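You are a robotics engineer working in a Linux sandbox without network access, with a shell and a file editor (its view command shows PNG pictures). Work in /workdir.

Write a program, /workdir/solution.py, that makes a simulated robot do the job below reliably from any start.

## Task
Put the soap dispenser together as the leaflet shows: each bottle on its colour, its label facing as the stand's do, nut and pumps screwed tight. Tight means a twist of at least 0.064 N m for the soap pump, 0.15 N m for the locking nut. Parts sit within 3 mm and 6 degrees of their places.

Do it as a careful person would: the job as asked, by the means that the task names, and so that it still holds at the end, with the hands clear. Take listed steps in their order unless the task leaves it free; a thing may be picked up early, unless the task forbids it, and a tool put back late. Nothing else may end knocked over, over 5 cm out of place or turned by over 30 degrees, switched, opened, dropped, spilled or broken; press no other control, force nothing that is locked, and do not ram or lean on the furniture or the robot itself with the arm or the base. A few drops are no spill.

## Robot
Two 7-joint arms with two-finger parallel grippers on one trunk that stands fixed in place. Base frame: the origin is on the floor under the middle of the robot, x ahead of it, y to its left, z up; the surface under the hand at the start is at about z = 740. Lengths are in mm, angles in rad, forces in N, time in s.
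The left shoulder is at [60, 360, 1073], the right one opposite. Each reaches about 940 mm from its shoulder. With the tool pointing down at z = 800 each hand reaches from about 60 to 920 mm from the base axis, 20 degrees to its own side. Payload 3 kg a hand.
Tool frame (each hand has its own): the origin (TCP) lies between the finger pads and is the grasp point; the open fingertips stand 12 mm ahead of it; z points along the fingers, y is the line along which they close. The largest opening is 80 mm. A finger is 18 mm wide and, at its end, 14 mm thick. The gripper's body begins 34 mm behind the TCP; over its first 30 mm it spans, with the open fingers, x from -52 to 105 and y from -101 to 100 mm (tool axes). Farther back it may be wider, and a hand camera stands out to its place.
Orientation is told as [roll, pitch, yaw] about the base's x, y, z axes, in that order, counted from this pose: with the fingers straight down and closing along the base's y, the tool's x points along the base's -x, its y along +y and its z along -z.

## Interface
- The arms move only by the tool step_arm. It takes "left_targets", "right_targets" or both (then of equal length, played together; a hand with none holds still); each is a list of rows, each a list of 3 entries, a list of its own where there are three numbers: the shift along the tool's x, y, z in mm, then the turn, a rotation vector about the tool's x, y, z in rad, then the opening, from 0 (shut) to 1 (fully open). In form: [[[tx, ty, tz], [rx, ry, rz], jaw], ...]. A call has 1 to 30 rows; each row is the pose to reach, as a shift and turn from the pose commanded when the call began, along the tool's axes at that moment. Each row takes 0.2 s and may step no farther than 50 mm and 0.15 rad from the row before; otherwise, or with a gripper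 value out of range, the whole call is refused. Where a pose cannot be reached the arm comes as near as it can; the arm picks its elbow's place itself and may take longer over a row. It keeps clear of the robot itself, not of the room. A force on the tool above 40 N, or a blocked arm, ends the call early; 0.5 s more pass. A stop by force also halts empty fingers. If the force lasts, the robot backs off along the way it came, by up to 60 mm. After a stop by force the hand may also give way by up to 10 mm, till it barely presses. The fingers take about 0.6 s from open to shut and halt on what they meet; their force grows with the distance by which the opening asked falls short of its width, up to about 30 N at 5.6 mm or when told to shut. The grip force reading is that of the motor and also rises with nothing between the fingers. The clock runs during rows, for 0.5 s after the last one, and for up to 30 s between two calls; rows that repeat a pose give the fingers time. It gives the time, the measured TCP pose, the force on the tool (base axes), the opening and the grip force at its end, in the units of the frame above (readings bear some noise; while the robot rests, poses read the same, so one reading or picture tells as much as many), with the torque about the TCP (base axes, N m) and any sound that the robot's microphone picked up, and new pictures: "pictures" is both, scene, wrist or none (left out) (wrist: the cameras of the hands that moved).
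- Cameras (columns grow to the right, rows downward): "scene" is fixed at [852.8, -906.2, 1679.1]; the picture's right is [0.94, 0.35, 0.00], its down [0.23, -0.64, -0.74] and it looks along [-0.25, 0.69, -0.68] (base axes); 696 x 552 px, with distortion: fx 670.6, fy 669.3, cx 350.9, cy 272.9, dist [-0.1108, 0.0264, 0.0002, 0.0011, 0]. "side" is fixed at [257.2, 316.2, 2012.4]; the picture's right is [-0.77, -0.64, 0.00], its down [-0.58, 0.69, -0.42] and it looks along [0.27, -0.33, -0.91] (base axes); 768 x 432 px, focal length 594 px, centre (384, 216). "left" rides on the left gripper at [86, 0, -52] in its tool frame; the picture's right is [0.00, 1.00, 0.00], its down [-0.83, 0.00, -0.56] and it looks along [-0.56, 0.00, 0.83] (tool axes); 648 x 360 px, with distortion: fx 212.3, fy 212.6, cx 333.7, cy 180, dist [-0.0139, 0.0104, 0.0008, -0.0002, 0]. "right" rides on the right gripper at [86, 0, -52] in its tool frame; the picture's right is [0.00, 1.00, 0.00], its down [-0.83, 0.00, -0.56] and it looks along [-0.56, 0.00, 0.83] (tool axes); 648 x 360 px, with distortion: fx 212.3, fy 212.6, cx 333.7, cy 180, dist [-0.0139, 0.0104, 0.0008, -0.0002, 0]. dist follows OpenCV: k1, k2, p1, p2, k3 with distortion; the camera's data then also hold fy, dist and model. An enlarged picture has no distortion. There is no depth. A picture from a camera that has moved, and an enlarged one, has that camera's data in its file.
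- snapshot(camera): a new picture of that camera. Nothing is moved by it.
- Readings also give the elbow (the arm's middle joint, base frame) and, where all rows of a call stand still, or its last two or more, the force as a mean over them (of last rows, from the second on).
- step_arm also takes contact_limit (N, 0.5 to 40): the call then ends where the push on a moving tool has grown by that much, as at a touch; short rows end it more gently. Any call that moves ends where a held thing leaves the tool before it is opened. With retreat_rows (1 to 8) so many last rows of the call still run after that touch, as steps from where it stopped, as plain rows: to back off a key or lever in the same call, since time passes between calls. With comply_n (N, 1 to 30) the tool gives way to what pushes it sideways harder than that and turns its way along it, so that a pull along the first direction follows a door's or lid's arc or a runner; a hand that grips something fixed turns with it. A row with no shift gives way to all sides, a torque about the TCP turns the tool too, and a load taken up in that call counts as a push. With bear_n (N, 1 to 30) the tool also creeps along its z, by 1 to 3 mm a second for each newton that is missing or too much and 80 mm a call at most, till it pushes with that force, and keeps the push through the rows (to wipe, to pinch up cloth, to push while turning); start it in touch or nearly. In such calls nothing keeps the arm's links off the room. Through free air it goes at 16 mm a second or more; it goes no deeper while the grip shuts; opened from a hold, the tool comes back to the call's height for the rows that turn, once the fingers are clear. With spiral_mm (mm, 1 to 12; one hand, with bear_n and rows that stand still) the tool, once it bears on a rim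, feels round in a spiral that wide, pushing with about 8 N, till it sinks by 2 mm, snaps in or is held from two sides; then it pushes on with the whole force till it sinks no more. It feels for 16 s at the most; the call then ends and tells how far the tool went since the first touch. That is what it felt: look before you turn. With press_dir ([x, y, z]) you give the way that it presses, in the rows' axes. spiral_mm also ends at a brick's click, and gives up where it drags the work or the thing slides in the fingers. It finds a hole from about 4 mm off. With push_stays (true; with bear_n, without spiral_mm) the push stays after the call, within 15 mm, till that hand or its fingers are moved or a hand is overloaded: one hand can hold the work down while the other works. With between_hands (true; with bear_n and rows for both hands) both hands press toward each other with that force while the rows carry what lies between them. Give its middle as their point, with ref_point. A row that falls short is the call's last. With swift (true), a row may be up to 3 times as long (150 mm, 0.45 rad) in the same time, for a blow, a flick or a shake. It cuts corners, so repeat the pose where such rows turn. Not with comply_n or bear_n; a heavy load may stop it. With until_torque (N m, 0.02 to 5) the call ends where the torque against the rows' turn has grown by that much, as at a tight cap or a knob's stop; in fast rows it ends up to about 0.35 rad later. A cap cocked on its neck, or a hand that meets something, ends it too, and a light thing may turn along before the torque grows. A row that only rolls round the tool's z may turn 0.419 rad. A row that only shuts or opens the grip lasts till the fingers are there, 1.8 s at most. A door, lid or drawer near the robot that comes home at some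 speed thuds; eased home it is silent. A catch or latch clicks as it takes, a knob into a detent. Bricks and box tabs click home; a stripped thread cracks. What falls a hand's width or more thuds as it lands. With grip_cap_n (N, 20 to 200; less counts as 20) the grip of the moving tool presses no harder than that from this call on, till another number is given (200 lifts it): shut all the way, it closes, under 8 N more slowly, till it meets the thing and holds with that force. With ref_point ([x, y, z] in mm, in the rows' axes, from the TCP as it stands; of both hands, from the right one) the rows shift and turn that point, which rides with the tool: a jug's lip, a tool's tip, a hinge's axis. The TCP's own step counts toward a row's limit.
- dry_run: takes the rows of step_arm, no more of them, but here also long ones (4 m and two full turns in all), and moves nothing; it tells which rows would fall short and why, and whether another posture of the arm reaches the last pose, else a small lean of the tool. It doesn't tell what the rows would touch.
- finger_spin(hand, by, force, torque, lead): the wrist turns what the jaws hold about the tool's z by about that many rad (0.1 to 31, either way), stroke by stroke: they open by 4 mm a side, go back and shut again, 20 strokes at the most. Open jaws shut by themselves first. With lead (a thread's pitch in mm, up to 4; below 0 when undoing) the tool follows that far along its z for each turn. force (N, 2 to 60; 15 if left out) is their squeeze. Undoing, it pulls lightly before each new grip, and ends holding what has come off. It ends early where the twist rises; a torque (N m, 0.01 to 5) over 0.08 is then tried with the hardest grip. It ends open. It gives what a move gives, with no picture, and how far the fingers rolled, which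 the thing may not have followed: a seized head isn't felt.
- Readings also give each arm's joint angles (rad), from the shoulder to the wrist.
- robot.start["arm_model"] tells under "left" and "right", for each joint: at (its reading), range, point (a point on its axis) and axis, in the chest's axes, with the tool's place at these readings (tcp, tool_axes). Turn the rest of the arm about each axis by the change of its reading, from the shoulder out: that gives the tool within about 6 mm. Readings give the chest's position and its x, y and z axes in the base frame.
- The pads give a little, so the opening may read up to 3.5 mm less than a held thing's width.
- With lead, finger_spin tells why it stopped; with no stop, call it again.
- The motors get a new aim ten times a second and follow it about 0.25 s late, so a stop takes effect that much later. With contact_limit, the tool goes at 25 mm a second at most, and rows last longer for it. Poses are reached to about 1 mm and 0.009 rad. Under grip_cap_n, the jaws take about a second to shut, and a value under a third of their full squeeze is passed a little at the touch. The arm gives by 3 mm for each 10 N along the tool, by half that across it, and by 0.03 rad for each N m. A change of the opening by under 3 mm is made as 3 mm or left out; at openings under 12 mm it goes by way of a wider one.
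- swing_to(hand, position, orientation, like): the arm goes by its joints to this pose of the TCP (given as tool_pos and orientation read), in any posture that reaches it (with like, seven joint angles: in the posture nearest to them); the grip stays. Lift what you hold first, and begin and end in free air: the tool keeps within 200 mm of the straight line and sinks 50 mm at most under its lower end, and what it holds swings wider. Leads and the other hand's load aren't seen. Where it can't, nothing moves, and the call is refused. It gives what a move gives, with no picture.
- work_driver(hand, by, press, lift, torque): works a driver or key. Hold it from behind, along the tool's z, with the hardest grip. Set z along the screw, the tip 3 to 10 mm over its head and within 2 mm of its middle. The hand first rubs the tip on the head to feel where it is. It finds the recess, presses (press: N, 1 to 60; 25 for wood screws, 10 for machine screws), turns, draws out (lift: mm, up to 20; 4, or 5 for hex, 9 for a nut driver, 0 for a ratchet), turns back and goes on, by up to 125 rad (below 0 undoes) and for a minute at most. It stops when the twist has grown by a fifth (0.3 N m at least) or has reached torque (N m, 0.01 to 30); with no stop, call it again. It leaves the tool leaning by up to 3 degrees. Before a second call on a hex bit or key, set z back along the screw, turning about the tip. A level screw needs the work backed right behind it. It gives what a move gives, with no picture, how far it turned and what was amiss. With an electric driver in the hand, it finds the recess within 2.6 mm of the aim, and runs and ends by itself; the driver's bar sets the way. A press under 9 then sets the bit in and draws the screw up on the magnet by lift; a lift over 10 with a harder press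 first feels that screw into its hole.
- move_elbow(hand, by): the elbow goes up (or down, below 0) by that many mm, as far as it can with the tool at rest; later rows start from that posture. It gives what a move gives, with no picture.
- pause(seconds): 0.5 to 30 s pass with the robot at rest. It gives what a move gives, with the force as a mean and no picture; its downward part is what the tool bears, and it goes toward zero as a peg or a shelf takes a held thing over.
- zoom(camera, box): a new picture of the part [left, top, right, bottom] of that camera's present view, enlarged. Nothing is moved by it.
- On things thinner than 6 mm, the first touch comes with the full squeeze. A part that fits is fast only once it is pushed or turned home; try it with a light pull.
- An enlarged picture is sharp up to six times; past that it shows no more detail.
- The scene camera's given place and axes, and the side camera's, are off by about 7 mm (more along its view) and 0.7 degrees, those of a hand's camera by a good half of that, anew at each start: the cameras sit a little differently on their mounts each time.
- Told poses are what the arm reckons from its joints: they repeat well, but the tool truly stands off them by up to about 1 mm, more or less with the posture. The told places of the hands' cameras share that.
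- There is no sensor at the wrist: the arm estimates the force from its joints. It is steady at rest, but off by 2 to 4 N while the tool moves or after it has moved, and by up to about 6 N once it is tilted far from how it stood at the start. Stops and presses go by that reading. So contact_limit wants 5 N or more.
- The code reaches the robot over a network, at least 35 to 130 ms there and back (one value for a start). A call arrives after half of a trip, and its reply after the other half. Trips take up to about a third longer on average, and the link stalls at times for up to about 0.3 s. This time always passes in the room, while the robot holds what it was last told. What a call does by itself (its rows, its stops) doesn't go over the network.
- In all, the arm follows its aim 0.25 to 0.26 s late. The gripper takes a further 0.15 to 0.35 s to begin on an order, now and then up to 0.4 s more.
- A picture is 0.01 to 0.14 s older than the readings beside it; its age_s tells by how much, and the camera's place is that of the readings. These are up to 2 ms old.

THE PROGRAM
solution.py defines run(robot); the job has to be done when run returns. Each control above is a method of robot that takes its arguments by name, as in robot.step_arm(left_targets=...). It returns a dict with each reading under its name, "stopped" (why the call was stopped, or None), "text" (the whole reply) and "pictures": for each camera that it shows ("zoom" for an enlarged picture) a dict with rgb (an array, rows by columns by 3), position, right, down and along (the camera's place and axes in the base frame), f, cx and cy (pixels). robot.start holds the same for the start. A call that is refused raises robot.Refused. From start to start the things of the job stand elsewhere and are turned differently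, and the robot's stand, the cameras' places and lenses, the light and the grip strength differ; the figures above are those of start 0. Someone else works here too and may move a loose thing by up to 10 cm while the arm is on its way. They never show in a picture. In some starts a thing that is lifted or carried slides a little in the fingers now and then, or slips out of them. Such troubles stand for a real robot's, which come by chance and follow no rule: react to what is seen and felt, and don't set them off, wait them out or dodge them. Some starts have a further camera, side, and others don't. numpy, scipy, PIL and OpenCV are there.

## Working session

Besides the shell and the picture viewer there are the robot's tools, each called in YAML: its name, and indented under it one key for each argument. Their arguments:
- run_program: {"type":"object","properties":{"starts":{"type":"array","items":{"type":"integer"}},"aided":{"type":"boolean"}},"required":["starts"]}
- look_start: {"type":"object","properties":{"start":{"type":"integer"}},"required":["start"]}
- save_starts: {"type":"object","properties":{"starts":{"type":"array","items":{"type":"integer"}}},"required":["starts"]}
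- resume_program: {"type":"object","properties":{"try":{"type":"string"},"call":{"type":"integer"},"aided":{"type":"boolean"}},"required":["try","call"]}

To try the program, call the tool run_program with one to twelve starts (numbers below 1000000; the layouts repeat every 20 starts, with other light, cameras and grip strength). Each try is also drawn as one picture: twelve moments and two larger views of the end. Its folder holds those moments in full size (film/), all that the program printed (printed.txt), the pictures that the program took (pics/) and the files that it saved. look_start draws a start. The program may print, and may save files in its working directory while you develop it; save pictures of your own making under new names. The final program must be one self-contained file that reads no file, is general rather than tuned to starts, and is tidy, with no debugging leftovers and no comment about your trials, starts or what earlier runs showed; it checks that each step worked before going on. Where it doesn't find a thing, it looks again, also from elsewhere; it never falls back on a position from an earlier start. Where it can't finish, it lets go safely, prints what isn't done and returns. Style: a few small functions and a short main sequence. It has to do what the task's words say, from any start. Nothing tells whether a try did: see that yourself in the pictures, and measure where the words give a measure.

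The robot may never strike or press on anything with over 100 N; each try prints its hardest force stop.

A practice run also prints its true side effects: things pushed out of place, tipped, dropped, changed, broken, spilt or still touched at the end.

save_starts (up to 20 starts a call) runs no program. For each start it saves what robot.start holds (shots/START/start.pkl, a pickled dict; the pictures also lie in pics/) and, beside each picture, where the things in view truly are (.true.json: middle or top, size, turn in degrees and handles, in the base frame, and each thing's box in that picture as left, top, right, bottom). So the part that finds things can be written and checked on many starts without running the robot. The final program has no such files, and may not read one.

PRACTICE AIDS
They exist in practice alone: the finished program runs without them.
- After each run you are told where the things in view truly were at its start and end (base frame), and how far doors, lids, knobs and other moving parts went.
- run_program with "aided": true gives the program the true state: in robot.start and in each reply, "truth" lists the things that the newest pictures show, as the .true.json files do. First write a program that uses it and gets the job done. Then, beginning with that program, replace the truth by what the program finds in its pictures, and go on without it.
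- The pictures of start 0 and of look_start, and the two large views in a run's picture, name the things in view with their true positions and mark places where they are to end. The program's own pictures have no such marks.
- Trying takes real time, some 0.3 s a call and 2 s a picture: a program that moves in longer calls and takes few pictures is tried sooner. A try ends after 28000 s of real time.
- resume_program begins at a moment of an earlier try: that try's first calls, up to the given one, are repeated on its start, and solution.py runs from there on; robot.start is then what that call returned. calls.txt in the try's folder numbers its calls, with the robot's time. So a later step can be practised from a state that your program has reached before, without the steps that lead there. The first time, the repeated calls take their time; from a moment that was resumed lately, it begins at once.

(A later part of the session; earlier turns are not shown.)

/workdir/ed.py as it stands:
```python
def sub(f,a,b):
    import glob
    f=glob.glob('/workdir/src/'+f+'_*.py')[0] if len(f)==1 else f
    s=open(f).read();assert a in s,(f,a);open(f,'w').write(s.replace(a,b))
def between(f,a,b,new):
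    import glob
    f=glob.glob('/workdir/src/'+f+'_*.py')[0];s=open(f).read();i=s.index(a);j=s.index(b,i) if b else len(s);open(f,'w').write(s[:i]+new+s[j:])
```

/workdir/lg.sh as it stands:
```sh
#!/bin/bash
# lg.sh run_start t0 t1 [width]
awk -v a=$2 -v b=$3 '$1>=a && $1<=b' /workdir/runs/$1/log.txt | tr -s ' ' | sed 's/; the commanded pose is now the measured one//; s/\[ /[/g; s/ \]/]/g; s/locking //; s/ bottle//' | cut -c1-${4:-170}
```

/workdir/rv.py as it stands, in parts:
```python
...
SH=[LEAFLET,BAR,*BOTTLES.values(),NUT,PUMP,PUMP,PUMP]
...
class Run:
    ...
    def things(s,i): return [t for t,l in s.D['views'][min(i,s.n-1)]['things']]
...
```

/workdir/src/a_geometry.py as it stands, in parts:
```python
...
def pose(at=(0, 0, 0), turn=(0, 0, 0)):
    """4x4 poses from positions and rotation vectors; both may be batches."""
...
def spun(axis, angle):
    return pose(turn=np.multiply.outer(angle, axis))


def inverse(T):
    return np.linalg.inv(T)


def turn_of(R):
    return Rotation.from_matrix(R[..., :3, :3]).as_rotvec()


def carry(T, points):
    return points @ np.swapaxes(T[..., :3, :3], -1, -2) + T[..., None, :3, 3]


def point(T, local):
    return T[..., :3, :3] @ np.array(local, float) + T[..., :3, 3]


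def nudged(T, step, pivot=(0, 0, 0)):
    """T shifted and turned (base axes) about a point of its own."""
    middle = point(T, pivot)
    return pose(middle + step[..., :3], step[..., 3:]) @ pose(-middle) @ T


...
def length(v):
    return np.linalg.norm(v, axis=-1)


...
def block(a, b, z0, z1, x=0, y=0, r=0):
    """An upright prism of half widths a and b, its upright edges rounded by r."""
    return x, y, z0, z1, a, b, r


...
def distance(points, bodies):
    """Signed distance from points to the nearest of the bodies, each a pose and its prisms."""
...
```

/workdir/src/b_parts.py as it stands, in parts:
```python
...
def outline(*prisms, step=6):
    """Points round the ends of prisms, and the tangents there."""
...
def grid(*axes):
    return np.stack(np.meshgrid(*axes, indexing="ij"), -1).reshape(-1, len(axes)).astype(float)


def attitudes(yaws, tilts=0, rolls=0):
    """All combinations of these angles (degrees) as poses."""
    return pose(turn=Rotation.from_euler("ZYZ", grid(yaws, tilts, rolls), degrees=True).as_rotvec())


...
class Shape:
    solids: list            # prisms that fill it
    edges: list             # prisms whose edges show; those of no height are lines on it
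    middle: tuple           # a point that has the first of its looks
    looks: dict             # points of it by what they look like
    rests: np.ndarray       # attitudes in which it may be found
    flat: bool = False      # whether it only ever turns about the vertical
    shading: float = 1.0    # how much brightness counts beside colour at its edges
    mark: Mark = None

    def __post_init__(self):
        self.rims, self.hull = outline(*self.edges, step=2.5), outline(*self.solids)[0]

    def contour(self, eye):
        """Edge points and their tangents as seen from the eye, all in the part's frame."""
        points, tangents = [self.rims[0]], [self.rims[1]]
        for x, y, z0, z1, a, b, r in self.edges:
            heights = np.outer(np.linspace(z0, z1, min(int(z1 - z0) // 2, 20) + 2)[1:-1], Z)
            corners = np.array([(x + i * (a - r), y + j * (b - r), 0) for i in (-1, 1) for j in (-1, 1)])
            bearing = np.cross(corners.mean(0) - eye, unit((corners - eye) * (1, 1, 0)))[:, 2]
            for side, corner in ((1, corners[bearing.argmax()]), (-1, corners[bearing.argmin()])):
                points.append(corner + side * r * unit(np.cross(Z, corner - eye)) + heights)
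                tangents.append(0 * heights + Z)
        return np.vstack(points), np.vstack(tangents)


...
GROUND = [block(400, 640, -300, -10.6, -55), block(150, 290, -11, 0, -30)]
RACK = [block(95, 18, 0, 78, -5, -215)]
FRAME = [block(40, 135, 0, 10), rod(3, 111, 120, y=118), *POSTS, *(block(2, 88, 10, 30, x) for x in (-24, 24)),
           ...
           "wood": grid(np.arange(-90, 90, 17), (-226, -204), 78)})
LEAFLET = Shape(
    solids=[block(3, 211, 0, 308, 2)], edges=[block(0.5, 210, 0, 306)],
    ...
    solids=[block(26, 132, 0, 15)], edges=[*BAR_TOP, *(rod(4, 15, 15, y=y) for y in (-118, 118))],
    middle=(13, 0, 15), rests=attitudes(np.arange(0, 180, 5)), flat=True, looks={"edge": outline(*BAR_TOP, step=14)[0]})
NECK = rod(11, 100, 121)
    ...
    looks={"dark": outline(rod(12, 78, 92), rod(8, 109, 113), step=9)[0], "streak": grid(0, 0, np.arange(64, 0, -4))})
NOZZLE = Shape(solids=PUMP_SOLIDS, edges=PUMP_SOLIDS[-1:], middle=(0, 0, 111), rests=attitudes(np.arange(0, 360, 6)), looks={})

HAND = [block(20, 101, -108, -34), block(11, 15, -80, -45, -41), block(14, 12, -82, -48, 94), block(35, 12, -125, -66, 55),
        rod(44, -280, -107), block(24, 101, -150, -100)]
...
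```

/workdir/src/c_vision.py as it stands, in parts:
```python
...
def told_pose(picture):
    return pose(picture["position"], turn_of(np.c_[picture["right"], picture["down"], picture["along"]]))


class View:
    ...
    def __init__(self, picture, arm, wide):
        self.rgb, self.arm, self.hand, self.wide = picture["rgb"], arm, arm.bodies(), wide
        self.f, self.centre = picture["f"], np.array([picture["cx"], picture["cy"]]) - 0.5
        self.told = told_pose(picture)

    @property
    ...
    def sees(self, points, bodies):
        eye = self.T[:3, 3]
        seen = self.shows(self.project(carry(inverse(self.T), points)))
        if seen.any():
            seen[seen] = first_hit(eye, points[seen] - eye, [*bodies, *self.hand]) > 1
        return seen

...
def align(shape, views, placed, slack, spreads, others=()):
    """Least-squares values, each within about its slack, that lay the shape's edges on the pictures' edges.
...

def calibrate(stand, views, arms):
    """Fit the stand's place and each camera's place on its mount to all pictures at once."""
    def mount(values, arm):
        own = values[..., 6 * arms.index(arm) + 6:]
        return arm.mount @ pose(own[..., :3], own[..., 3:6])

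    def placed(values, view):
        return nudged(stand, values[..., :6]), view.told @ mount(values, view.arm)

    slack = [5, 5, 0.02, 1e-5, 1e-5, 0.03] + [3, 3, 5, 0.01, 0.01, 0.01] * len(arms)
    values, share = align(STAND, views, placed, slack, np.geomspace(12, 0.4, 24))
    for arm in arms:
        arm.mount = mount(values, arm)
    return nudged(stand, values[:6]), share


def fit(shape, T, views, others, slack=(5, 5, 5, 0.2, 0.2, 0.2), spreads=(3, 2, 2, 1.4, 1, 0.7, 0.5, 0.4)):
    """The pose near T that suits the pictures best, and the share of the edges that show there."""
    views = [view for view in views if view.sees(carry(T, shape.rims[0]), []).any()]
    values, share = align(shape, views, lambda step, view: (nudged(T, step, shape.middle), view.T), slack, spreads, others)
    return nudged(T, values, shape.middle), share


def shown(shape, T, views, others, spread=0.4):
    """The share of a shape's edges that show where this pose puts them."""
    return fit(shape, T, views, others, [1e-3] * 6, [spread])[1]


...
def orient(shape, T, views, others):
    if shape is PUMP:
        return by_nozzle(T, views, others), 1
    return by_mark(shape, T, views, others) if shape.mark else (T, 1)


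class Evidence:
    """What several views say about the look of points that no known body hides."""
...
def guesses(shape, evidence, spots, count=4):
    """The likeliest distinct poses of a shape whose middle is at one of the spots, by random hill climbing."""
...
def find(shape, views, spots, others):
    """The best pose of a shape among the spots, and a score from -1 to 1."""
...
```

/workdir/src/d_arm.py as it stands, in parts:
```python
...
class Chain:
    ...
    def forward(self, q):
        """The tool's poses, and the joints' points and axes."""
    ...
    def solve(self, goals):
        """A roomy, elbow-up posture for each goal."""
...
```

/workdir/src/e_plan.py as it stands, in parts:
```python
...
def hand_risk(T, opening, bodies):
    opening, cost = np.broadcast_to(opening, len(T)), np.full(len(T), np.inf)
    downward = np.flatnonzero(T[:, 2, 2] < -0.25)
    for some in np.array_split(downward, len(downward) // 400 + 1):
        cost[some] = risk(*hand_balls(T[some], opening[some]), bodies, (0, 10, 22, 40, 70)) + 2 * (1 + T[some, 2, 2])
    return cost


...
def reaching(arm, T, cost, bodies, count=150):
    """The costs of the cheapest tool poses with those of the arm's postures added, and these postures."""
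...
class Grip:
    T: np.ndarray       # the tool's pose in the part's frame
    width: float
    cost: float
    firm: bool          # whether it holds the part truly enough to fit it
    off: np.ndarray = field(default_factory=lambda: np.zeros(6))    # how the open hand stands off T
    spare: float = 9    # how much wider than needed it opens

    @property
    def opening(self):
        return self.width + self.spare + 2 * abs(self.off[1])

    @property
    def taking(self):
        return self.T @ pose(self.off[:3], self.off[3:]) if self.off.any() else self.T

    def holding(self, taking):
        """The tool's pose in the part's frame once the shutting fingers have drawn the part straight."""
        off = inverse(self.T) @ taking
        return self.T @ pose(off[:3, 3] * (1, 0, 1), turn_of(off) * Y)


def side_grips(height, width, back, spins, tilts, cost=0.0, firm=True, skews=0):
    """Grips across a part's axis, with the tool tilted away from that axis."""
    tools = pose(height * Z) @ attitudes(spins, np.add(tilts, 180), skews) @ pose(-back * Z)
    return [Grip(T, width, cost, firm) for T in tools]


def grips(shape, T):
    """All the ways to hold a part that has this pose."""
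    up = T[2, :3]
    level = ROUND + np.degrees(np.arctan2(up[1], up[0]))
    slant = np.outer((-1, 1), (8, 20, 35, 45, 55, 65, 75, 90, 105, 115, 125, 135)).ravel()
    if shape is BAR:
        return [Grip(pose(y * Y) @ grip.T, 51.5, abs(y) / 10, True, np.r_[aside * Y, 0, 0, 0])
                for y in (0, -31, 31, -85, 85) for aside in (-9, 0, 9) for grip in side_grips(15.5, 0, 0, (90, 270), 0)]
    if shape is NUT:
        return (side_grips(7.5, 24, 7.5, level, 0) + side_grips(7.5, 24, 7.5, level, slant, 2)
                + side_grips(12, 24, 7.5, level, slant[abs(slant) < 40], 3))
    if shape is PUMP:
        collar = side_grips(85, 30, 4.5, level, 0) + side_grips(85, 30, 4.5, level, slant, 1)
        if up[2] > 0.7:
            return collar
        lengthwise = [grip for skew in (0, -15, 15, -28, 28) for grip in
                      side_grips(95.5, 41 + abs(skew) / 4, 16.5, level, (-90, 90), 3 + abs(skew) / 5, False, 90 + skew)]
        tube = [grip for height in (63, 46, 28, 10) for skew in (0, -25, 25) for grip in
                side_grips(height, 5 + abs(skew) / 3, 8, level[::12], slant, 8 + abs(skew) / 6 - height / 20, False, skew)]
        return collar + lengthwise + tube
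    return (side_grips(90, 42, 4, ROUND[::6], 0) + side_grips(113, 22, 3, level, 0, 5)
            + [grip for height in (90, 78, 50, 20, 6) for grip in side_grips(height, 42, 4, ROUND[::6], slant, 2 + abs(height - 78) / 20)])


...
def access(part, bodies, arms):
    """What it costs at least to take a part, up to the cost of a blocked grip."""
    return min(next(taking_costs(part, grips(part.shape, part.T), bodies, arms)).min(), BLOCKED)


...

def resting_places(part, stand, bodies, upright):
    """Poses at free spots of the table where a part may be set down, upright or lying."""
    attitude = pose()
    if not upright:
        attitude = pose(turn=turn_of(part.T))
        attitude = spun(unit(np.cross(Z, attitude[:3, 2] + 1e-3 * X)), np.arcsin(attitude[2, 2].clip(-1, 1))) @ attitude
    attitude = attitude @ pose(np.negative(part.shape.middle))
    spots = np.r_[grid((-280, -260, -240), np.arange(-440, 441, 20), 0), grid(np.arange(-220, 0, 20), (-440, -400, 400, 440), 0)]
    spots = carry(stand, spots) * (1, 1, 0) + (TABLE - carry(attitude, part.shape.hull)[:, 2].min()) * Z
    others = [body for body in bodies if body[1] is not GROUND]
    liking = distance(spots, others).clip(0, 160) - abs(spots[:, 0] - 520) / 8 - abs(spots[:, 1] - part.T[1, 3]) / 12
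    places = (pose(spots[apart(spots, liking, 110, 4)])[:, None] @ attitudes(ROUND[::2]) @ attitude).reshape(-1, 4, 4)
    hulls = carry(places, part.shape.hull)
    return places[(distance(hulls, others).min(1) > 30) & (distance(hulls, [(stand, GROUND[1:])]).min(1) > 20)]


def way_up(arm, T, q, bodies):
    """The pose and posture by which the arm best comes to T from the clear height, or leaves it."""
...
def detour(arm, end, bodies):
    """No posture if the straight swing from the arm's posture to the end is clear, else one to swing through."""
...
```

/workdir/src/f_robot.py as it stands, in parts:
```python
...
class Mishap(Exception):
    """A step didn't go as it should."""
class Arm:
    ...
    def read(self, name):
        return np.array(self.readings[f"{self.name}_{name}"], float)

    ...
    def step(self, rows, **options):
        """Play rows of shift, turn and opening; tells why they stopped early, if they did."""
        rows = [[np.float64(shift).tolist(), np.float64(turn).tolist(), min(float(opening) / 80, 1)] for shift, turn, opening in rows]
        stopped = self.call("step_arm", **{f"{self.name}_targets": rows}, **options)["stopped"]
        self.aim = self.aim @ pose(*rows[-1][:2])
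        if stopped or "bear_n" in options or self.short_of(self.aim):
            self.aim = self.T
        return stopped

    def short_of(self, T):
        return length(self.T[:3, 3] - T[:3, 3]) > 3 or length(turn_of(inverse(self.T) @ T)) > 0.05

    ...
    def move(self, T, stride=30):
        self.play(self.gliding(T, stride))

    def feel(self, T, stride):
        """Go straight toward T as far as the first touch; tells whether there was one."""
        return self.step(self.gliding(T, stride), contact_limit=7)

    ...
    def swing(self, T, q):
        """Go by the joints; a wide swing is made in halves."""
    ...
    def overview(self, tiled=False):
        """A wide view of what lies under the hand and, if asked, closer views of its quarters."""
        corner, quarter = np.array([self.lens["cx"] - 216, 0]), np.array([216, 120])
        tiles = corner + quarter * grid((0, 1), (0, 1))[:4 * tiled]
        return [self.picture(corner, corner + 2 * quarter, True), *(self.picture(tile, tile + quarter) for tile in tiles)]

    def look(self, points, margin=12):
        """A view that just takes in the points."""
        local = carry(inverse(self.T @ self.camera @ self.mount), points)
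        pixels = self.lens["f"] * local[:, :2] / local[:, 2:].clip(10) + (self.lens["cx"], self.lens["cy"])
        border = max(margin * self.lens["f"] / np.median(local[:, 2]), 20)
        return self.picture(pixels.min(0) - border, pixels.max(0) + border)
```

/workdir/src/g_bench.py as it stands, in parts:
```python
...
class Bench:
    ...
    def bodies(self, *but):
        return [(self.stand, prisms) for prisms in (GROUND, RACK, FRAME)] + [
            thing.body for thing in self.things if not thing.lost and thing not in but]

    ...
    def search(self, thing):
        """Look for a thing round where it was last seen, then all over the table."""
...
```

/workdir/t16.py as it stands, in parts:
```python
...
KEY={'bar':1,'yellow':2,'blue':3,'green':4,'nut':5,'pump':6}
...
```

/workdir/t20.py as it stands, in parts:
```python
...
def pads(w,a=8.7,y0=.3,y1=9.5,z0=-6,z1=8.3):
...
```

View /workdir/v/a.png

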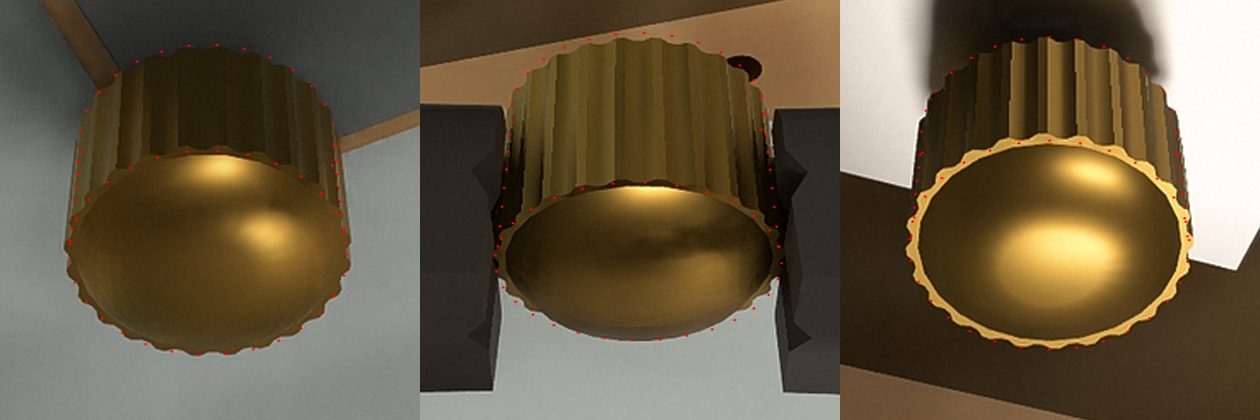

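```bash
cd /workdir && f(){ ./lg.sh $1 $2 $3 ${4:-200} | grep -E "plan|stopped|inhand|MISHAP|spiral|refit.*, [0-9]+\] sh|w 2[0-2]\.[0-9] .*xx" | sed 's/step_ //; s/contact_limit/CL/; s/stopped in row.*the force on.*/STOP/'; }; f 019_start20 209 270; echo; f 019_start20 286 318;  f 019_start20 377 391; echo; f 019_start27 385 430 300; echo;  f 019_start22 125 200
```

```text
209 plan blue fit 1 cpu 0.3 right w22 tilt1>0 off[0. 0. 0. 0. 0. 0.] cost 8.5 to [655.4 -40.3 811.] tilt0 yaw0
217 refit close_in blue v [83, 84] share 0.59 [659.4 -41.4 812.3] tilt3 yaw90 d[-0.2 0.3 -0.3] r[0. -0.1 -0.1] TRUE [655.0, -41.0, 821.0] y-180 t0
227 inhand blue v 85 share 0.62 [-0.6 -0.3 0.5 0.6 -2.4 0.3] [656.8 -37.4 984.7] tilt3 yaw-0 TRUE [656.0, -37.0, 994.0] y90 t3
230 inhand blue v 86 share 0.54 [-1.5 0. 0.3 -0. 4. -0.2] [655.1 -43.2 855.6] tilt4 yaw0 TRUE [655.0, -39.0, 866.0] y90 t1
233 . 177 r 14 CL [655.6 -42.7 898.2] e [0.6 -0.3 23.1] F [-0.3 1.1 1.] Tz 0.12 w 20.5 j7 -1.0 STOP
233 inhand blue v 87 share 0.58 [-0.2 -0. 0. -0.7 -0.4 0.5] [656.1 -40.9 831.6] tilt0 yaw0 TRUE [655.0, -38.0, 842.0] y88 t5
251 . 179 r 3 spiral_mm [650.7 -43.3 896.2] e [-4.9 -0.6 -2.] F [7. -3.4 9.1] Tz 0.22 w 20.1 j7 -1.0 the right tool went since the first touch: [-4.4, -0.5, -1.4]
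251 MISHAP the blue doesn't go in
258 inhand blue v 88 share 0.43 [-0.3 -0. -1. -0.4 -0.5 0.2] [658.7 -42.2 986.7] tilt3 yaw90 TRUE [654.0, -41.0, 997.0] y176 t4
261 inhand blue v 89 share 0.46 [-0.4 0.4 0.3 0.1 1.9 0.2] [661.4 -42.2 857.3] tilt5 yaw90 TRUE [655.0, -41.0, 868.0] y176 t4
264 . 188 r 15 CL [659.5 -40.9 896.7] e [1. 0.2 25.5] F [1.2 0.5 1.7] Tz 0.02 w 20.1 j7 -2.5 STOP
268 MISHAP the blue isn't where it was
268 refit withdraw blue v [90, 91] share 0.19 [660.3 -41.1 830.8] tilt3 yaw90 d[0. 0. 0.] r[-0. 0. -0.] TRUE [710.0, -38.0, 790.0] y0 t120

286 plan blue fit 1 cpu 0.2 None
286 plan blue stage 48 cpu 1.9 None
286 plan blue stage 40 cpu 0.2 right w42 tilt6>25 off[0. 0. 0. 0. 0. 0.] cost 9.1 to [415.1 219.4 762.1] tilt90 yaw171
302 refit close_in blue v [102, 103] share 0.52 [699.7 -37.3 799.2] tilt119 yaw7 d[-0. 0.1 -0.6] r[-0.4 -0.3 0.1] TRUE [710.0, -38.0, 790.0] y0 t120
313 MISHAP the blue has slipped
317 MISHAP the blue has slipped
377 refit withdraw blue v [120, 121] share 0.59 [415.9 218.9 763.6] tilt92 yaw64 d[0.2 -0.3 -2.3] r[-1. 5.3 -2.3] TRUE [418.0, 230.0, 761.0] y80 t90
377 plan blue fit 1 cpu 0.3 None
377 plan blue stage 48 cpu 0.4 left w42 tilt37>55 off[0. 0. 0. 0. 0. 0.] cost 8.2 to [635. 359.7 790.] tilt0 yaw90
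390 MISHAP the blue isn't where it was
390 refit close_in blue v [122, 123] share 0.0 [415.6 218.3 767.5] tilt92 yaw66 d[0. 0. 0.] r[-0. 0. -0.] TRUE [339.0, 171.0, 761.0] y80 t90

385 plan green fit 1 cpu 0.4 left w22 tilt0>0 off[0. 0. 0. 0. 0. 0.] cost 9.2 to [705.6 47.9 811.] tilt0 yaw0
394 refit close_in green v [143, 144] share 0.61 [706. 49.4 812.] tilt2 yaw88 d[0. -0. -0.] r[0.1 -0. -0.1] TRUE [705.0, 48.0, 821.0] y-2 t0
405 inhand green v 145 share 0.57 [0.3 0.9 -0.4 0.7 -1.4 0.2] [704. 47.9 985.] tilt2 yaw0 TRUE [704.0, 49.0, 994.0] y-90 t2
408 inhand green v 146 share 0.51 [-1.1 -0.2 0.4 0.2 3.6 -0.8] [708.5 48.1 855.5] tilt4 yaw1 TRUE [705.0, 49.0, 865.0] y-87 t1
412 . 321 l 14 CL [706.8 48.5 898.4] e [0.3 -0.1 23.9] F [-0.9 0. 0.3] Tz 0.09 w 20.7 j7 -2.8 STOP
412 inhand green v 147 share 0.55 [-0.8 0. 0.2 0.1 1.7 -0.4] [707.1 47.6 832.2] tilt2 yaw0 TRUE [702.0, 48.0, 842.0] y-88 t5
429 . 323 l 3 spiral_mm [708.6 49.6 895.7] e [1.8 1.1 -2.7] F [-1.2 -2.6 6.3] Tz 0.18 w 20.4 j7 -2.8 the left tool went since the first touch: [1.4, 1.3, -2.6]
429 MISHAP the green doesn't go in

125 refit withdraw nut v [57, 58] share 0.64 [516.5 -291.9 748.7] tilt1 yaw-92 d[1. -1.9 -0.4] r[0.7 -0.4 -1.4] TRUE [517.0, -293.0, 748.0] y170 t0
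125 plan pump stage 38 cpu 1.9 right w41 tilt0>0 off[-0.6 0.3 -1.9 2.2 -0. -6.2] cost 12.9 to [475.2 169.9 758.5] tilt90 yaw-102
143 MISHAP the pump isn't where it was
143 refit close_in pump v [59, 60] share 0.0 [775.9 -54.5 769.5] tilt91 yaw-102 d[0. 0. 0.] r[0. 0. 0.] TRUE [750.0, -46.0, 764.0] y77 t90
159 plan pump stage 38 cpu 2.7 right w45 tilt4>0 off[-1.9 -0.6 -2.1 -1. -4.3 0.5] cost 17.9 to [475.2 169.9 755.] tilt90 yaw-13
176 refit close_in pump v [69, 70] share 0.62 [776.2 -55.9 766.4] tilt91 yaw-103 d[0.1 0.1 0.6] r[-3.6 1. 0.1] TRUE [750.0, -46.0, 764.0] y77 t90
186 inhand pump v 71 share 0.35 [3. -1.4 -2.2 -0.1 -3.6 -0.2] [473.2 168.6 953.5] tilt89 yaw-13 TRUE [476.0, 143.0, 950.0] y-175 t91
189 inhand pump v 72 share 0.37 [-2.6 -0.3 -2.2 0.9 13.1 -0.4] [474.4 168.9 803.9] tilt94 yaw-11 TRUE [477.0, 144.0, 796.0] y-174 t90
194 . 137 r 16 CL [480.4 181.6 776.2] e [0.5 -0.4 14.5] F [-0.4 -0.9 1.2] Tz 0.02 w 40.2 j7 1.1 STOP
199 MISHAP the pump isn't where it was
199 refit withdraw pump v [73, 74] share 0.3 [475.7 169.5 762.5] tilt90 yaw-13 d[0. 0. 0.] r[-0. -0. 0.] TRUE [477.0, 144.0, 753.0] y-176 t90
```

```bash
cd /workdir && cat > sh.py <<'E'
import re,glob,sys,collections,numpy as np
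S=collections.defaultdict(list)
for d in sum((glob.glob(f'runs/{p}*') for p in sys.argv[1:]),[]):
    for l in open(d+'/log.txt'):
        m=re.search(r'(refit \w+|inhand) (?:locking )?(\w+).* share (\S+)',l)
        if m: S[m[1].split()[-1],m[2].replace('yellow','bo').replace('blue','bo').replace('green','bo')].append(float(m[3]))
for k,v in sorted(S.items()): print(*k,len(v),'med',np.median(v).round(2),sorted(v)[:7])
E
python3 sh.py 015 019
```

```text
close_in bar 29 med 0.78 [0.2, 0.45, 0.71, 0.72, 0.73, 0.74, 0.75]
close_in bo 138 med 0.61 [0.0, 0.5, 0.5, 0.5, 0.51, 0.51, 0.52]
close_in nut 165 med 0.61 [0.07, 0.37, 0.39, 0.39, 0.39, 0.39, 0.42]
close_in pump 43 med 0.65 [0.0, 0.11, 0.15, 0.23, 0.45, 0.58, 0.59]
inhand bar 23 med 0.71 [0.66, 0.66, 0.67, 0.68, 0.68, 0.69, 0.69]
inhand bo 126 med 0.63 [0.34, 0.43, 0.44, 0.44, 0.46, 0.46, 0.47]
inhand nut 82 med 0.58 [0.39, 0.39, 0.41, 0.41, 0.42, 0.42, 0.42]
inhand pump 23 med 0.66 [0.35, 0.37, 0.59, 0.62, 0.62, 0.65, 0.66]
withdraw bar 12 med 0.77 [0.71, 0.73, 0.74, 0.76, 0.76, 0.77, 0.77]
withdraw bo 59 med 0.62 [0.19, 0.26, 0.38, 0.46, 0.53, 0.54, 0.56]
withdraw nut 43 med 0.64 [0.24, 0.32, 0.34, 0.38, 0.41, 0.43, 0.43]
withdraw pump 16 med 0.59 [0.3, 0.3, 0.57, 0.57, 0.58, 0.58, 0.59]
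```

```bash
cd /workdir && cat > t21.py <<'E'
from t16 import *
def inhand(pat):
    for d in sorted(glob.glob(f'runs/{pat}')):
        R=Run(d[5:]);cnt={}
        for l in open(d+'/log.txt'):
            m=re.search(r'inhand (?:locking )?(\w+).* v (\d+) share (\S+) .*TRUE \[(.*?)\]',l)
            if not m: continue
            j=KEY[m[1]];i=int(m[2]);cnt[j]=cnt.get(j,0)+1
            if j==5 and cnt[j]>2: continue
            v=R[i];T=v.d['tool']@v.d['load']
            jj=j if j<6 else min((6,7,8),key=lambda k:length(R.things(i)[k][:3,3]-T[:3,3]))
            yield d,j,i,v,R.bodies(i,jj),np.array(m[4].split(','),float)
if __name__=='__main__':
  G={}
  for d,j,i,v,B,c in inhand('01[59]*'):
    tool,held=v.d['tool'],v.d['load'];o=[]
    for k,off in enumerate((pose(),pose(2*Z),pose(2*X),spun(Y,.04))):
        h=off@held
        st,share=align(SH[j],[v],lambda s,v:(tool@pose(s[...,:3],s[...,3:])@h,v.T),(1.5,.5,1.5,.01,.08,.01),(4,3,2,2,1.4,1,.7,.5,.4),B)
        T=tool@pose(st[:3],st[3:])@h
        o+=[shown(SH[j],T,[v],B,.4)-shown(SH[j],tool@h,[v],B,.4)]
        if k==0: mv=length(carry(T,SH[j].hull)-carry(tool@h,SH[j].hull)).max()
    G.setdefault((min(j,2) if j<5 else j,round(v.d['width']/10)),[]).append([mv,*o])
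  for k,g in sorted(G.items()): print(k,len(g),'\n',np.percentile(g,(10,50,90,100),axis=0).T.round(2).tolist())
E
python3 t21.py
```

```text
(1, 5) 23 
 [[0.77, 1.26, 2.01, 2.5], [0.03, 0.07, 0.24, 0.29], [0.23, 0.29, 0.34, 0.36], [0.14, 0.24, 0.36, 0.42], [0.2, 0.24, 0.3, 0.34]]
(2, 2) 29 
 [[1.26, 3.63, 7.1, 13.96], [0.01, 0.07, 0.24, 0.29], [0.12, 0.19, 0.29, 0.36], [0.08, 0.15, 0.26, 0.32], [0.01, 0.08, 0.21, 0.27]]
(2, 4) 97 
 [[0.76, 1.58, 3.7, 5.53], [0.02, 0.11, 0.22, 0.35], [0.15, 0.25, 0.34, 0.56], [0.09, 0.21, 0.29, 0.45], [0.06, 0.15, 0.26, 0.35]]
(5, 2) 22 
 [[0.58, 2.37, 3.06, 3.57], [0.03, 0.09, 0.14, 0.21], [0.06, 0.18, 0.26, 0.33], [0.08, 0.14, 0.21, 0.3], [0.03, 0.08, 0.17, 0.22]]
(6, 0) 1 
 [[1.21, 1.21, 1.21, 1.21], [0.03, 0.03, 0.03, 0.03], [0.05, 0.05, 0.05, 0.05], [0.0, 0.0, 0.0, 0.0], [0.08, 0.08, 0.08, 0.08]]
(6, 3) 17 
 [[0.63, 1.4, 3.83, 9.5], [0.01, 0.05, 0.11, 0.16], [0.12, 0.23, 0.32, 0.36], [0.06, 0.17, 0.23, 0.26], [0.05, 0.1, 0.16, 0.19]]
(6, 4) 5 
 [[1.44, 1.54, 8.26, 11.12], [0.06, 0.08, 0.11, 0.11], [0.06, 0.22, 0.27, 0.29], [0.06, 0.19, 0.26, 0.27], [0.07, 0.12, 0.16, 0.18]]
```

```bash
cd /workdir && mkdir -p bak && cp -r src bak/src_019 && python3 - <<'E'
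from ed import *
# ---- parts
sub('b','''    mark: Mark = None

    def __post_init__''','''    crisp: float = 0.4      # the share of its edges that show, at least, where it truly is
    mark: Mark = None

    def __post_init__''')
sub('b','''    def contour(self, eye):''','''    def joined(self, other, T):
        """This shape with another one standing upright in it at T."""
        def placed(prisms):
            return [(*point(T, (x, y, z0)), T[2, 3] + z1, *sizes) for x, y, z0, z1, *sizes in prisms]

        return replace(self, solids=self.solids + placed(other.solids), edges=self.edges + placed(other.edges),
                       looks=self.looks | {look: carry(T, points) for look, points in other.looks.items()})

    def contour(self, eye):''')
between('b','RACK = [block','LEAFLET = Shape','''RACK = Shape(
    solids=[block(95, 18, 0, 78, -5, -215)],
    edges=[block(95, 18, 78, 78, -5, -215), *(rod(3.6, 78, 78, x, -215) for x in (-75, -5, 65))],
    looks={"wood": grid(np.arange(-90, 90, 17), (-226, -204), 78)})
STAND = Shape(
    solids=[block(40, 135, 0, 10), rod(3, 111, 120, y=118), *POSTS, *(block(2, 88, 10, 30, x) for x in (-24, 24)),
            *(block(24, 2, 10, 30, y=y + wall) for y in PLACES for wall in (-24, 24))],
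    edges=[block(40, 135, 10, 10), *POSTS, *(rod(15, 11, 11, y=y) for y in PLACES)],
    middle=(0, 0, 11), rests=attitudes(np.arange(-60, 61, 5)), flat=True, crisp=0.3,
    looks={"paint": grid((0, 6, 11), np.add.outer(PLACES, (-8, 0, 8)).ravel(), 11),
           "plain": grid((-10, 5, 20), (-104, -84, -40, -22, 22, 40, 84, 104), 11)})
WORKPLACE = STAND.joined(RACK, pose())
''')
between('b','    middle: tuple  ','    flat: bool','''    looks: dict = None      # points of it by what they look like
    middle: tuple = (0, 0, 0)   # a point that has the first of these looks
    rests: np.ndarray = None    # attitudes in which it may be found
''')
sub('b','''flat=True, looks={"edge": outline(*BAR_TOP, step=14)[0]})''','''flat=True, crisp=0.6,
    looks={"edge": outline(*BAR_TOP, step=14)[0]})''')
sub('b',''', rests=attitudes(np.arange(0, 360, 6)), looks={})''',''', rests=attitudes(np.arange(0, 360, 6)))''')
sub('b','''HAND = [block(20, 101''','''PAD_SOLIDS = [block(8.7, 4.6, -5.6, 8.7, y=y) for y in (-44.9, 44.9)]
PADS = Shape(solids=PAD_SOLIDS, edges=PAD_SOLIDS)
HAND = [block(20, 101''')
# ---- vision
sub('c','''        self.told = told_pose(picture)
''','''        self.told, self.tool = told_pose(picture), arm.T
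''')
between('c','def calibrate(','def fit(','''def calibrate(stand, views, arms, play, spread):
    """Fit the stand's place and each camera's place on its mount, within that play at the tool, to all pictures at once."""
    def mount(values, arm):
        own = values[..., 6 * arms.index(arm) + 6:]
        return nudged(arm.mount, own[..., :6], inverse(arm.camera @ arm.mount)[:3, 3])

    def placed(values, view):
        return nudged(stand, values[..., :6]), view.told @ mount(values, view.arm)

    slack = [5, 5, 0.02, 1e-5, 1e-5, 0.03] + [play, play, play, 0.01, 0.01, 0.01] * len(arms)
    values, share = align(WORKPLACE, views, placed, slack, np.geomspace(spread, 0.4, 8 + spread))
    for arm in arms:
        arm.mount = mount(values, arm)
    return nudged(stand, values[:6]), share


def zero_on_pads(arm, views):
    """Shift a camera on its mount so that the pads of its open hand show where they are."""
    step, _ = align(PADS, views, lambda step, view: (view.tool, view.T @ pose(step)), (3, 3, 3), np.geomspace(3, 0.2, 10))
    arm.mount = arm.mount @ pose(step)


''')
# ---- plan
sub('e','''    firm: bool          # whether it holds the part truly enough to fit it
''','''    firm: bool          # whether it holds the part truly enough to fit it
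    skew: float = 0     # how far the shutting fingers are to turn the part
''')
sub('e','''        return self.T @ pose(self.off[:3], self.off[3:]) if self.off.any() else self.T
''','''        return self.T @ pose(self.off[:3], self.off[3:] + self.skew * Z) if self.skew or self.off.any() else self.T
''')
between('e','def side_grips','def grips(','''def side_grips(height, width, back, spins, tilts, cost=0.0, firm=True, roll=0, skew=0):
    """Grips across a part's axis, with the tool tilted away from that axis."""
    tools = pose(height * Z) @ attitudes(spins, np.add(tilts, 180), roll) @ pose(-back * Z)
    return [Grip(T, width, cost, firm, np.radians(skew)) for T in tools]


''')
sub('e','True, np.r_[aside * Y, 0, 0, 0])','True, off=np.r_[aside * Y, 0, 0, 0])')
sub('e','False, 90 + skew)]','False, 90, skew)]')
sub('e','height / 20, False, skew)]','height / 20, False, 0, skew)]')
sub('e','def resting_places(part, stand, bodies, upright)','def resting_places(part, board, bodies, upright)')
sub('e','carry(stand, spots)','carry(board, spots)')
sub('e','[(stand, GROUND[1:])]','[(board, GROUND[1:])]')
# ---- arm
sub('f','''        if stopped or "bear_n" in options or self.short_of(self.aim):
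''','''        if stopped or "bear_n" in options or self.short_of(self.aim) and length(self.read("contact_force")) < 5:
''')
sub('f','''    def look(self, points, margin=12):''','''    def look_at_pads(self):
        view = self.look(carry(self.T, PADS.hull))
        view.hand = []
        return view

    def look(self, points, margin=12):''')
E
cat > src/g_bench.py <<'E'


# ---------------------------------------------------------------- the bench

BOARD = TABLE + 10.6
STATIONS = ((-280, 60, 410, 0), (-200, 260, 410, 0), (20, 480, 410, -1.57), (40, 170, 410, -2.97), (-10, 110, 300, -1.57))
NEAR = pose(45 * Z)


@dataclass(eq=False)
class Part:
    name: str
    shape: Shape
    heights: tuple          # over the board, at which its middle is looked for
    T: np.ndarray = None    # as last seen
    place: tuple = None     # where it belongs, in the stand's frame
    lost: bool = True
    failures: list = field(default_factory=list)    # the tool's poses in grips that failed

    @property
    def body(self):
        return self.T, self.shape.solids

    @property
    def middle(self):
        return point(self.T, self.shape.middle)

    @property
    def hull(self):
        return carry(self.T, self.shape.hull)

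    @property
    def upright(self):
        """Its pose with any lean taken out."""
        return pose(self.middle, np.arctan2(self.T[1, 0], self.T[0, 0]) * Z) @ pose(np.negative(self.shape.middle))


class Bench:
    """What is known of the things on the table, and how the arms get about between them."""

    def __init__(self, robot):
        readings = dict(robot.start)
        self.arms = [Arm(robot, readings, name) for name in ("left", "right")]
        self.board = pose((680, 0, BOARD))      # the middle of the work area, till the board is found
        self.stand, self.leaflet = Part("stand", STAND, (11,)), Part("leaflet", LEAFLET, (2,))
        self.bottles = [Part(f"{colour} bottle", shape, (10, 21, 39, 50)) for colour, shape in BOTTLES.items()]
        self.bar = Part("locking bar", BAR, (15, 4), place=(0, 0, 98.9))
        self.nut = Part("locking nut", NUT, (-2, 7, 16), place=(0, -118, 114))
        self.pumps = [Part("pump", PUMP, range(7, 100, 9)) for _ in PLACES]
        self.things = [self.stand, self.leaflet, self.bar, *self.bottles, self.nut, *self.pumps]
        self.loose = [*self.bottles, self.bar, self.nut, *self.pumps]     # in the order in which they are fitted

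    def bodies(self, *but):
        return [(self.board, GROUND), (self.board, RACK.solids),
                *(thing.body for thing in self.things if not thing.lost and thing not in but)]

    def seat(self, part):
        return self.stand.T @ pose(part.place)

    def join(self, part):
        """Count a fitted part as a piece of the stand from now on."""
        spin = turn_of(inverse(self.stand.T) @ part.upright) * (part.shape is PUMP)
        self.stand.shape = self.stand.shape.joined(part.shape, pose(part.place, spin * Z))
        self.things.remove(part)
        self.loose.remove(part)

    def travel(self, arm, T, q, *but):
        """Swing the arm to a pose in free air, with the other arm out of the way."""
        other = self.arms[arm is self.arms[0]]
        if T is not arm.park:
            self.park(other)
        if arm.T[2, 3] < CLEAR - 20:
            self.rise(arm, 0, *but)
        for via in detour(arm, q, self.bodies(*but) + other.bodies()):
            arm.swing(arm.chain.forward(via[None])[0][0], via)
        arm.swing(T, q)

    def park(self, arm):
        if length(arm.T[:3, 3] - arm.park[:3, 3]) > 20:
            self.travel(arm, arm.park, arm.chain.solve(arm.park[None])[0][0])

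    def hover(self, arm, T, q, *but):
        self.travel(arm, *way_up(arm, T, q, self.bodies(*but)), *but)

    def rise(self, arm, height, *but):
        if height:
            arm.move(pose(height * Z) @ arm.aim, 15)
        arm.move(way_up(arm, arm.aim, arm.joints, self.bodies(*but))[0])

    def visit(self, arm, eyes, yaws):
        """Bring the camera, with the tool pointing down, to the first of these places that it can; tells if it did."""
        tools = pose(eyes, np.multiply.outer(yaws, Z)) @ DOWN @ pose(-arm.camera[:3, 3])
        cost, q = reaching(arm, tools, hand_risk(tools, arm.width, self.bodies()), self.bodies())
        for i in np.flatnonzero(cost < 6)[:1]:
            self.travel(arm, tools[i], q[i])
            return True
        return False

    def stations(self):
        """Bring the cameras to places all round the table; yields the arm, and whether it is high up."""
        for arm in self.arms:
            for x, y, z, yaw in STATIONS:
                if self.visit(arm, carry(self.board, grid((x, x - 50, x - 100), y * arm.side, z)), yaw * arm.side):
                    yield arm, z > 400

    def look_round(self, centre):
        arm, views = self.arms[int(centre[1] < 0)], []
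        for yaw in arm.side * np.array([0.8, -0.45, -1.7, -2.95, -4.2]):
            eyes = centre * (1, 1, 0) + carry(spun(Z, yaw), grid((-200, -140, -80, -30), 0, BOARD + 370))
            if self.visit(arm, eyes, yaw):
                views += [*arm.overview(), arm.look(centre[None], 130)]
        return views

    def look_from_front(self, part):
        arm = min(self.arms, key=lambda arm: length(arm.T[:3, 3] - part.middle))
        return [arm.look(part.hull)] if self.visit(arm, part.middle + grid(-200, 0, (210, 260)), 0) else []

    def find_board(self):
        for arm, _ in self.stations():
            evidence = Evidence(arm.overview(), [])
            T = guesses(WORKPLACE, evidence, grid(np.arange(400, 950, 4), np.arange(-400, 400, 4), BOARD + 11), 2)[0]
            if evidence.of(WORKPLACE, T) > 0.2:
                return T
        raise Mishap("the stand isn't to be seen")

    def survey(self):
        """Find the stand and set the cameras true by it; gives views of the whole table."""
        self.board, views, pads = self.find_board(), [], []
        for arm, high in self.stations():
            views += arm.overview(tiled=high)
            pads.append(arm.look_at_pads())
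        wide = [view for view in views if view.wide]
        T, share = calibrate(self.board, wide, self.arms, 4, 12)
        if share < 0.4:
            raise Mishap("the stand isn't seen clearly")
        for arm in self.arms:
            zero_on_pads(arm, [view for view in pads if view.arm is arm])
        self.board, _ = calibrate(T, wide, self.arms, 0.01, 2)
        self.stand.T, self.stand.lost = self.board, False
        return views

    def spot(self, thing, views, reach=np.inf):
        """Look for a thing in the views, within reach of where it was; tells whether it is there."""
        step, others = {LEAFLET: 12, BAR: 4, NUT: 7}.get(thing.shape, 9), self.bodies(thing)
        heights = thing.heights if thing.T is None or thing.shape.flat else range(-2, 145, 9)
        spots = carry(self.board, grid(np.arange(120 if thing is self.leaflet else -430, 300, step), np.arange(-600, 600, step), heights))
        if thing.T is not None:
            spots = spots[length((spots - thing.middle)[:, :2]) < reach]
            spots = spots[abs(distance(spots, others) - 30) < 29]
        T, score = find(thing.shape, views, spots, others, thing.T) if len(spots) else (None, -1)
        if score > 0.08:
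            thing.T, thing.lost = self.grounded(thing.shape, T), False
        return not thing.lost

    def spot_at_seat(self, thing, views):
        """Tells whether a thing is at its seat, where others hide much of it."""
        if thing.place:
            T, share = fit(thing.shape, self.seat(thing) @ pose(3 * Z), views, self.bodies(thing))
            if share > thing.shape.crisp + 0.1:
                thing.T, thing.lost = T, False
        return not thing.lost

    def grounded(self, shape, T):
        return pose(-min(0, distance(carry(T, shape.hull), [(self.board, GROUND)]).min()) * Z) @ T

    def turn_right(self, thing, views):
        """Settle which way round a thing stands; tells how sure that is."""
        T, sure = orient(thing.shape, thing.T, views, self.bodies(thing))
        thing.T = T
        return sure

    def take_stock(self):
        """Find everything and give each part its place; of the pumps, those that are easier to get at come first."""
        views = self.survey()
        for thing in self.things[1:]:
            self.spot(thing, views)
        for thing in [thing for thing in self.loose if not thing.lost and self.turn_right(thing, views) < 0.3]:
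            self.search(thing)
        evidence, paint = Evidence(views, []), grid((0, 6, 11), (-8, 0, 8), 11)
        places = max(permutations(PLACES), key=lambda places: sum(
            evidence.at(colour, carry(self.stand.T, paint + y * Y)).sum() for colour, y in zip(HUES, places)))
        self.loose[-3:] = sorted(self.pumps, key=lambda pump: BLOCKED if pump.lost else access(pump, self.bodies(pump), self.arms))
        for bottle, y, pump, neck in zip(self.bottles, places, self.loose[-3:], PLACES):
            bottle.place, pump.place = (0, y, 10.4), (0, neck, 41.4)

    def search(self, thing):
        """Look for a thing round where it was last seen, then all over the table."""
        thing.lost = True
        views = [] if thing.T is None else self.look_round(thing.middle.clip(None, (np.inf, np.inf, BOARD + 60)))
        if not (views and (self.spot(thing, views, 200) or self.spot_at_seat(thing, views))):
            views = [view for arm, high in self.stations() for view in arm.overview(tiled=high)]
            if not self.spot(thing, views):
                raise Mishap(f"the {thing.name} isn't to be seen")
        self.turn_right(thing, views)

    def refit(self, part, views):
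        """Correct a part's pose by the close views that have it in sight; it is lost if the last doesn't show it there."""
        shape, others = part.shape, self.bodies(part)
        views = [view for view in views if view.sees(carry(part.T, shape.rims[0]), others).mean() > 0.2]
        if views:
            plumb = shape.flat or shape is not PUMP and part.T[2, 2] > 0.995
            lean = 1e-4 if plumb else 0.06
            T, _ = fit(shape, part.upright if plumb else part.T, views, others, (3, 3, 1.5, lean, lean, 0.08))
            part.lost = shown(shape, T, views[-1:], others) < shape.crisp
            if part.lost:
                raise Mishap(f"the {part.name} isn't where it was")
            part.T = self.grounded(shape, T)
E
```

```text
(no output)
```

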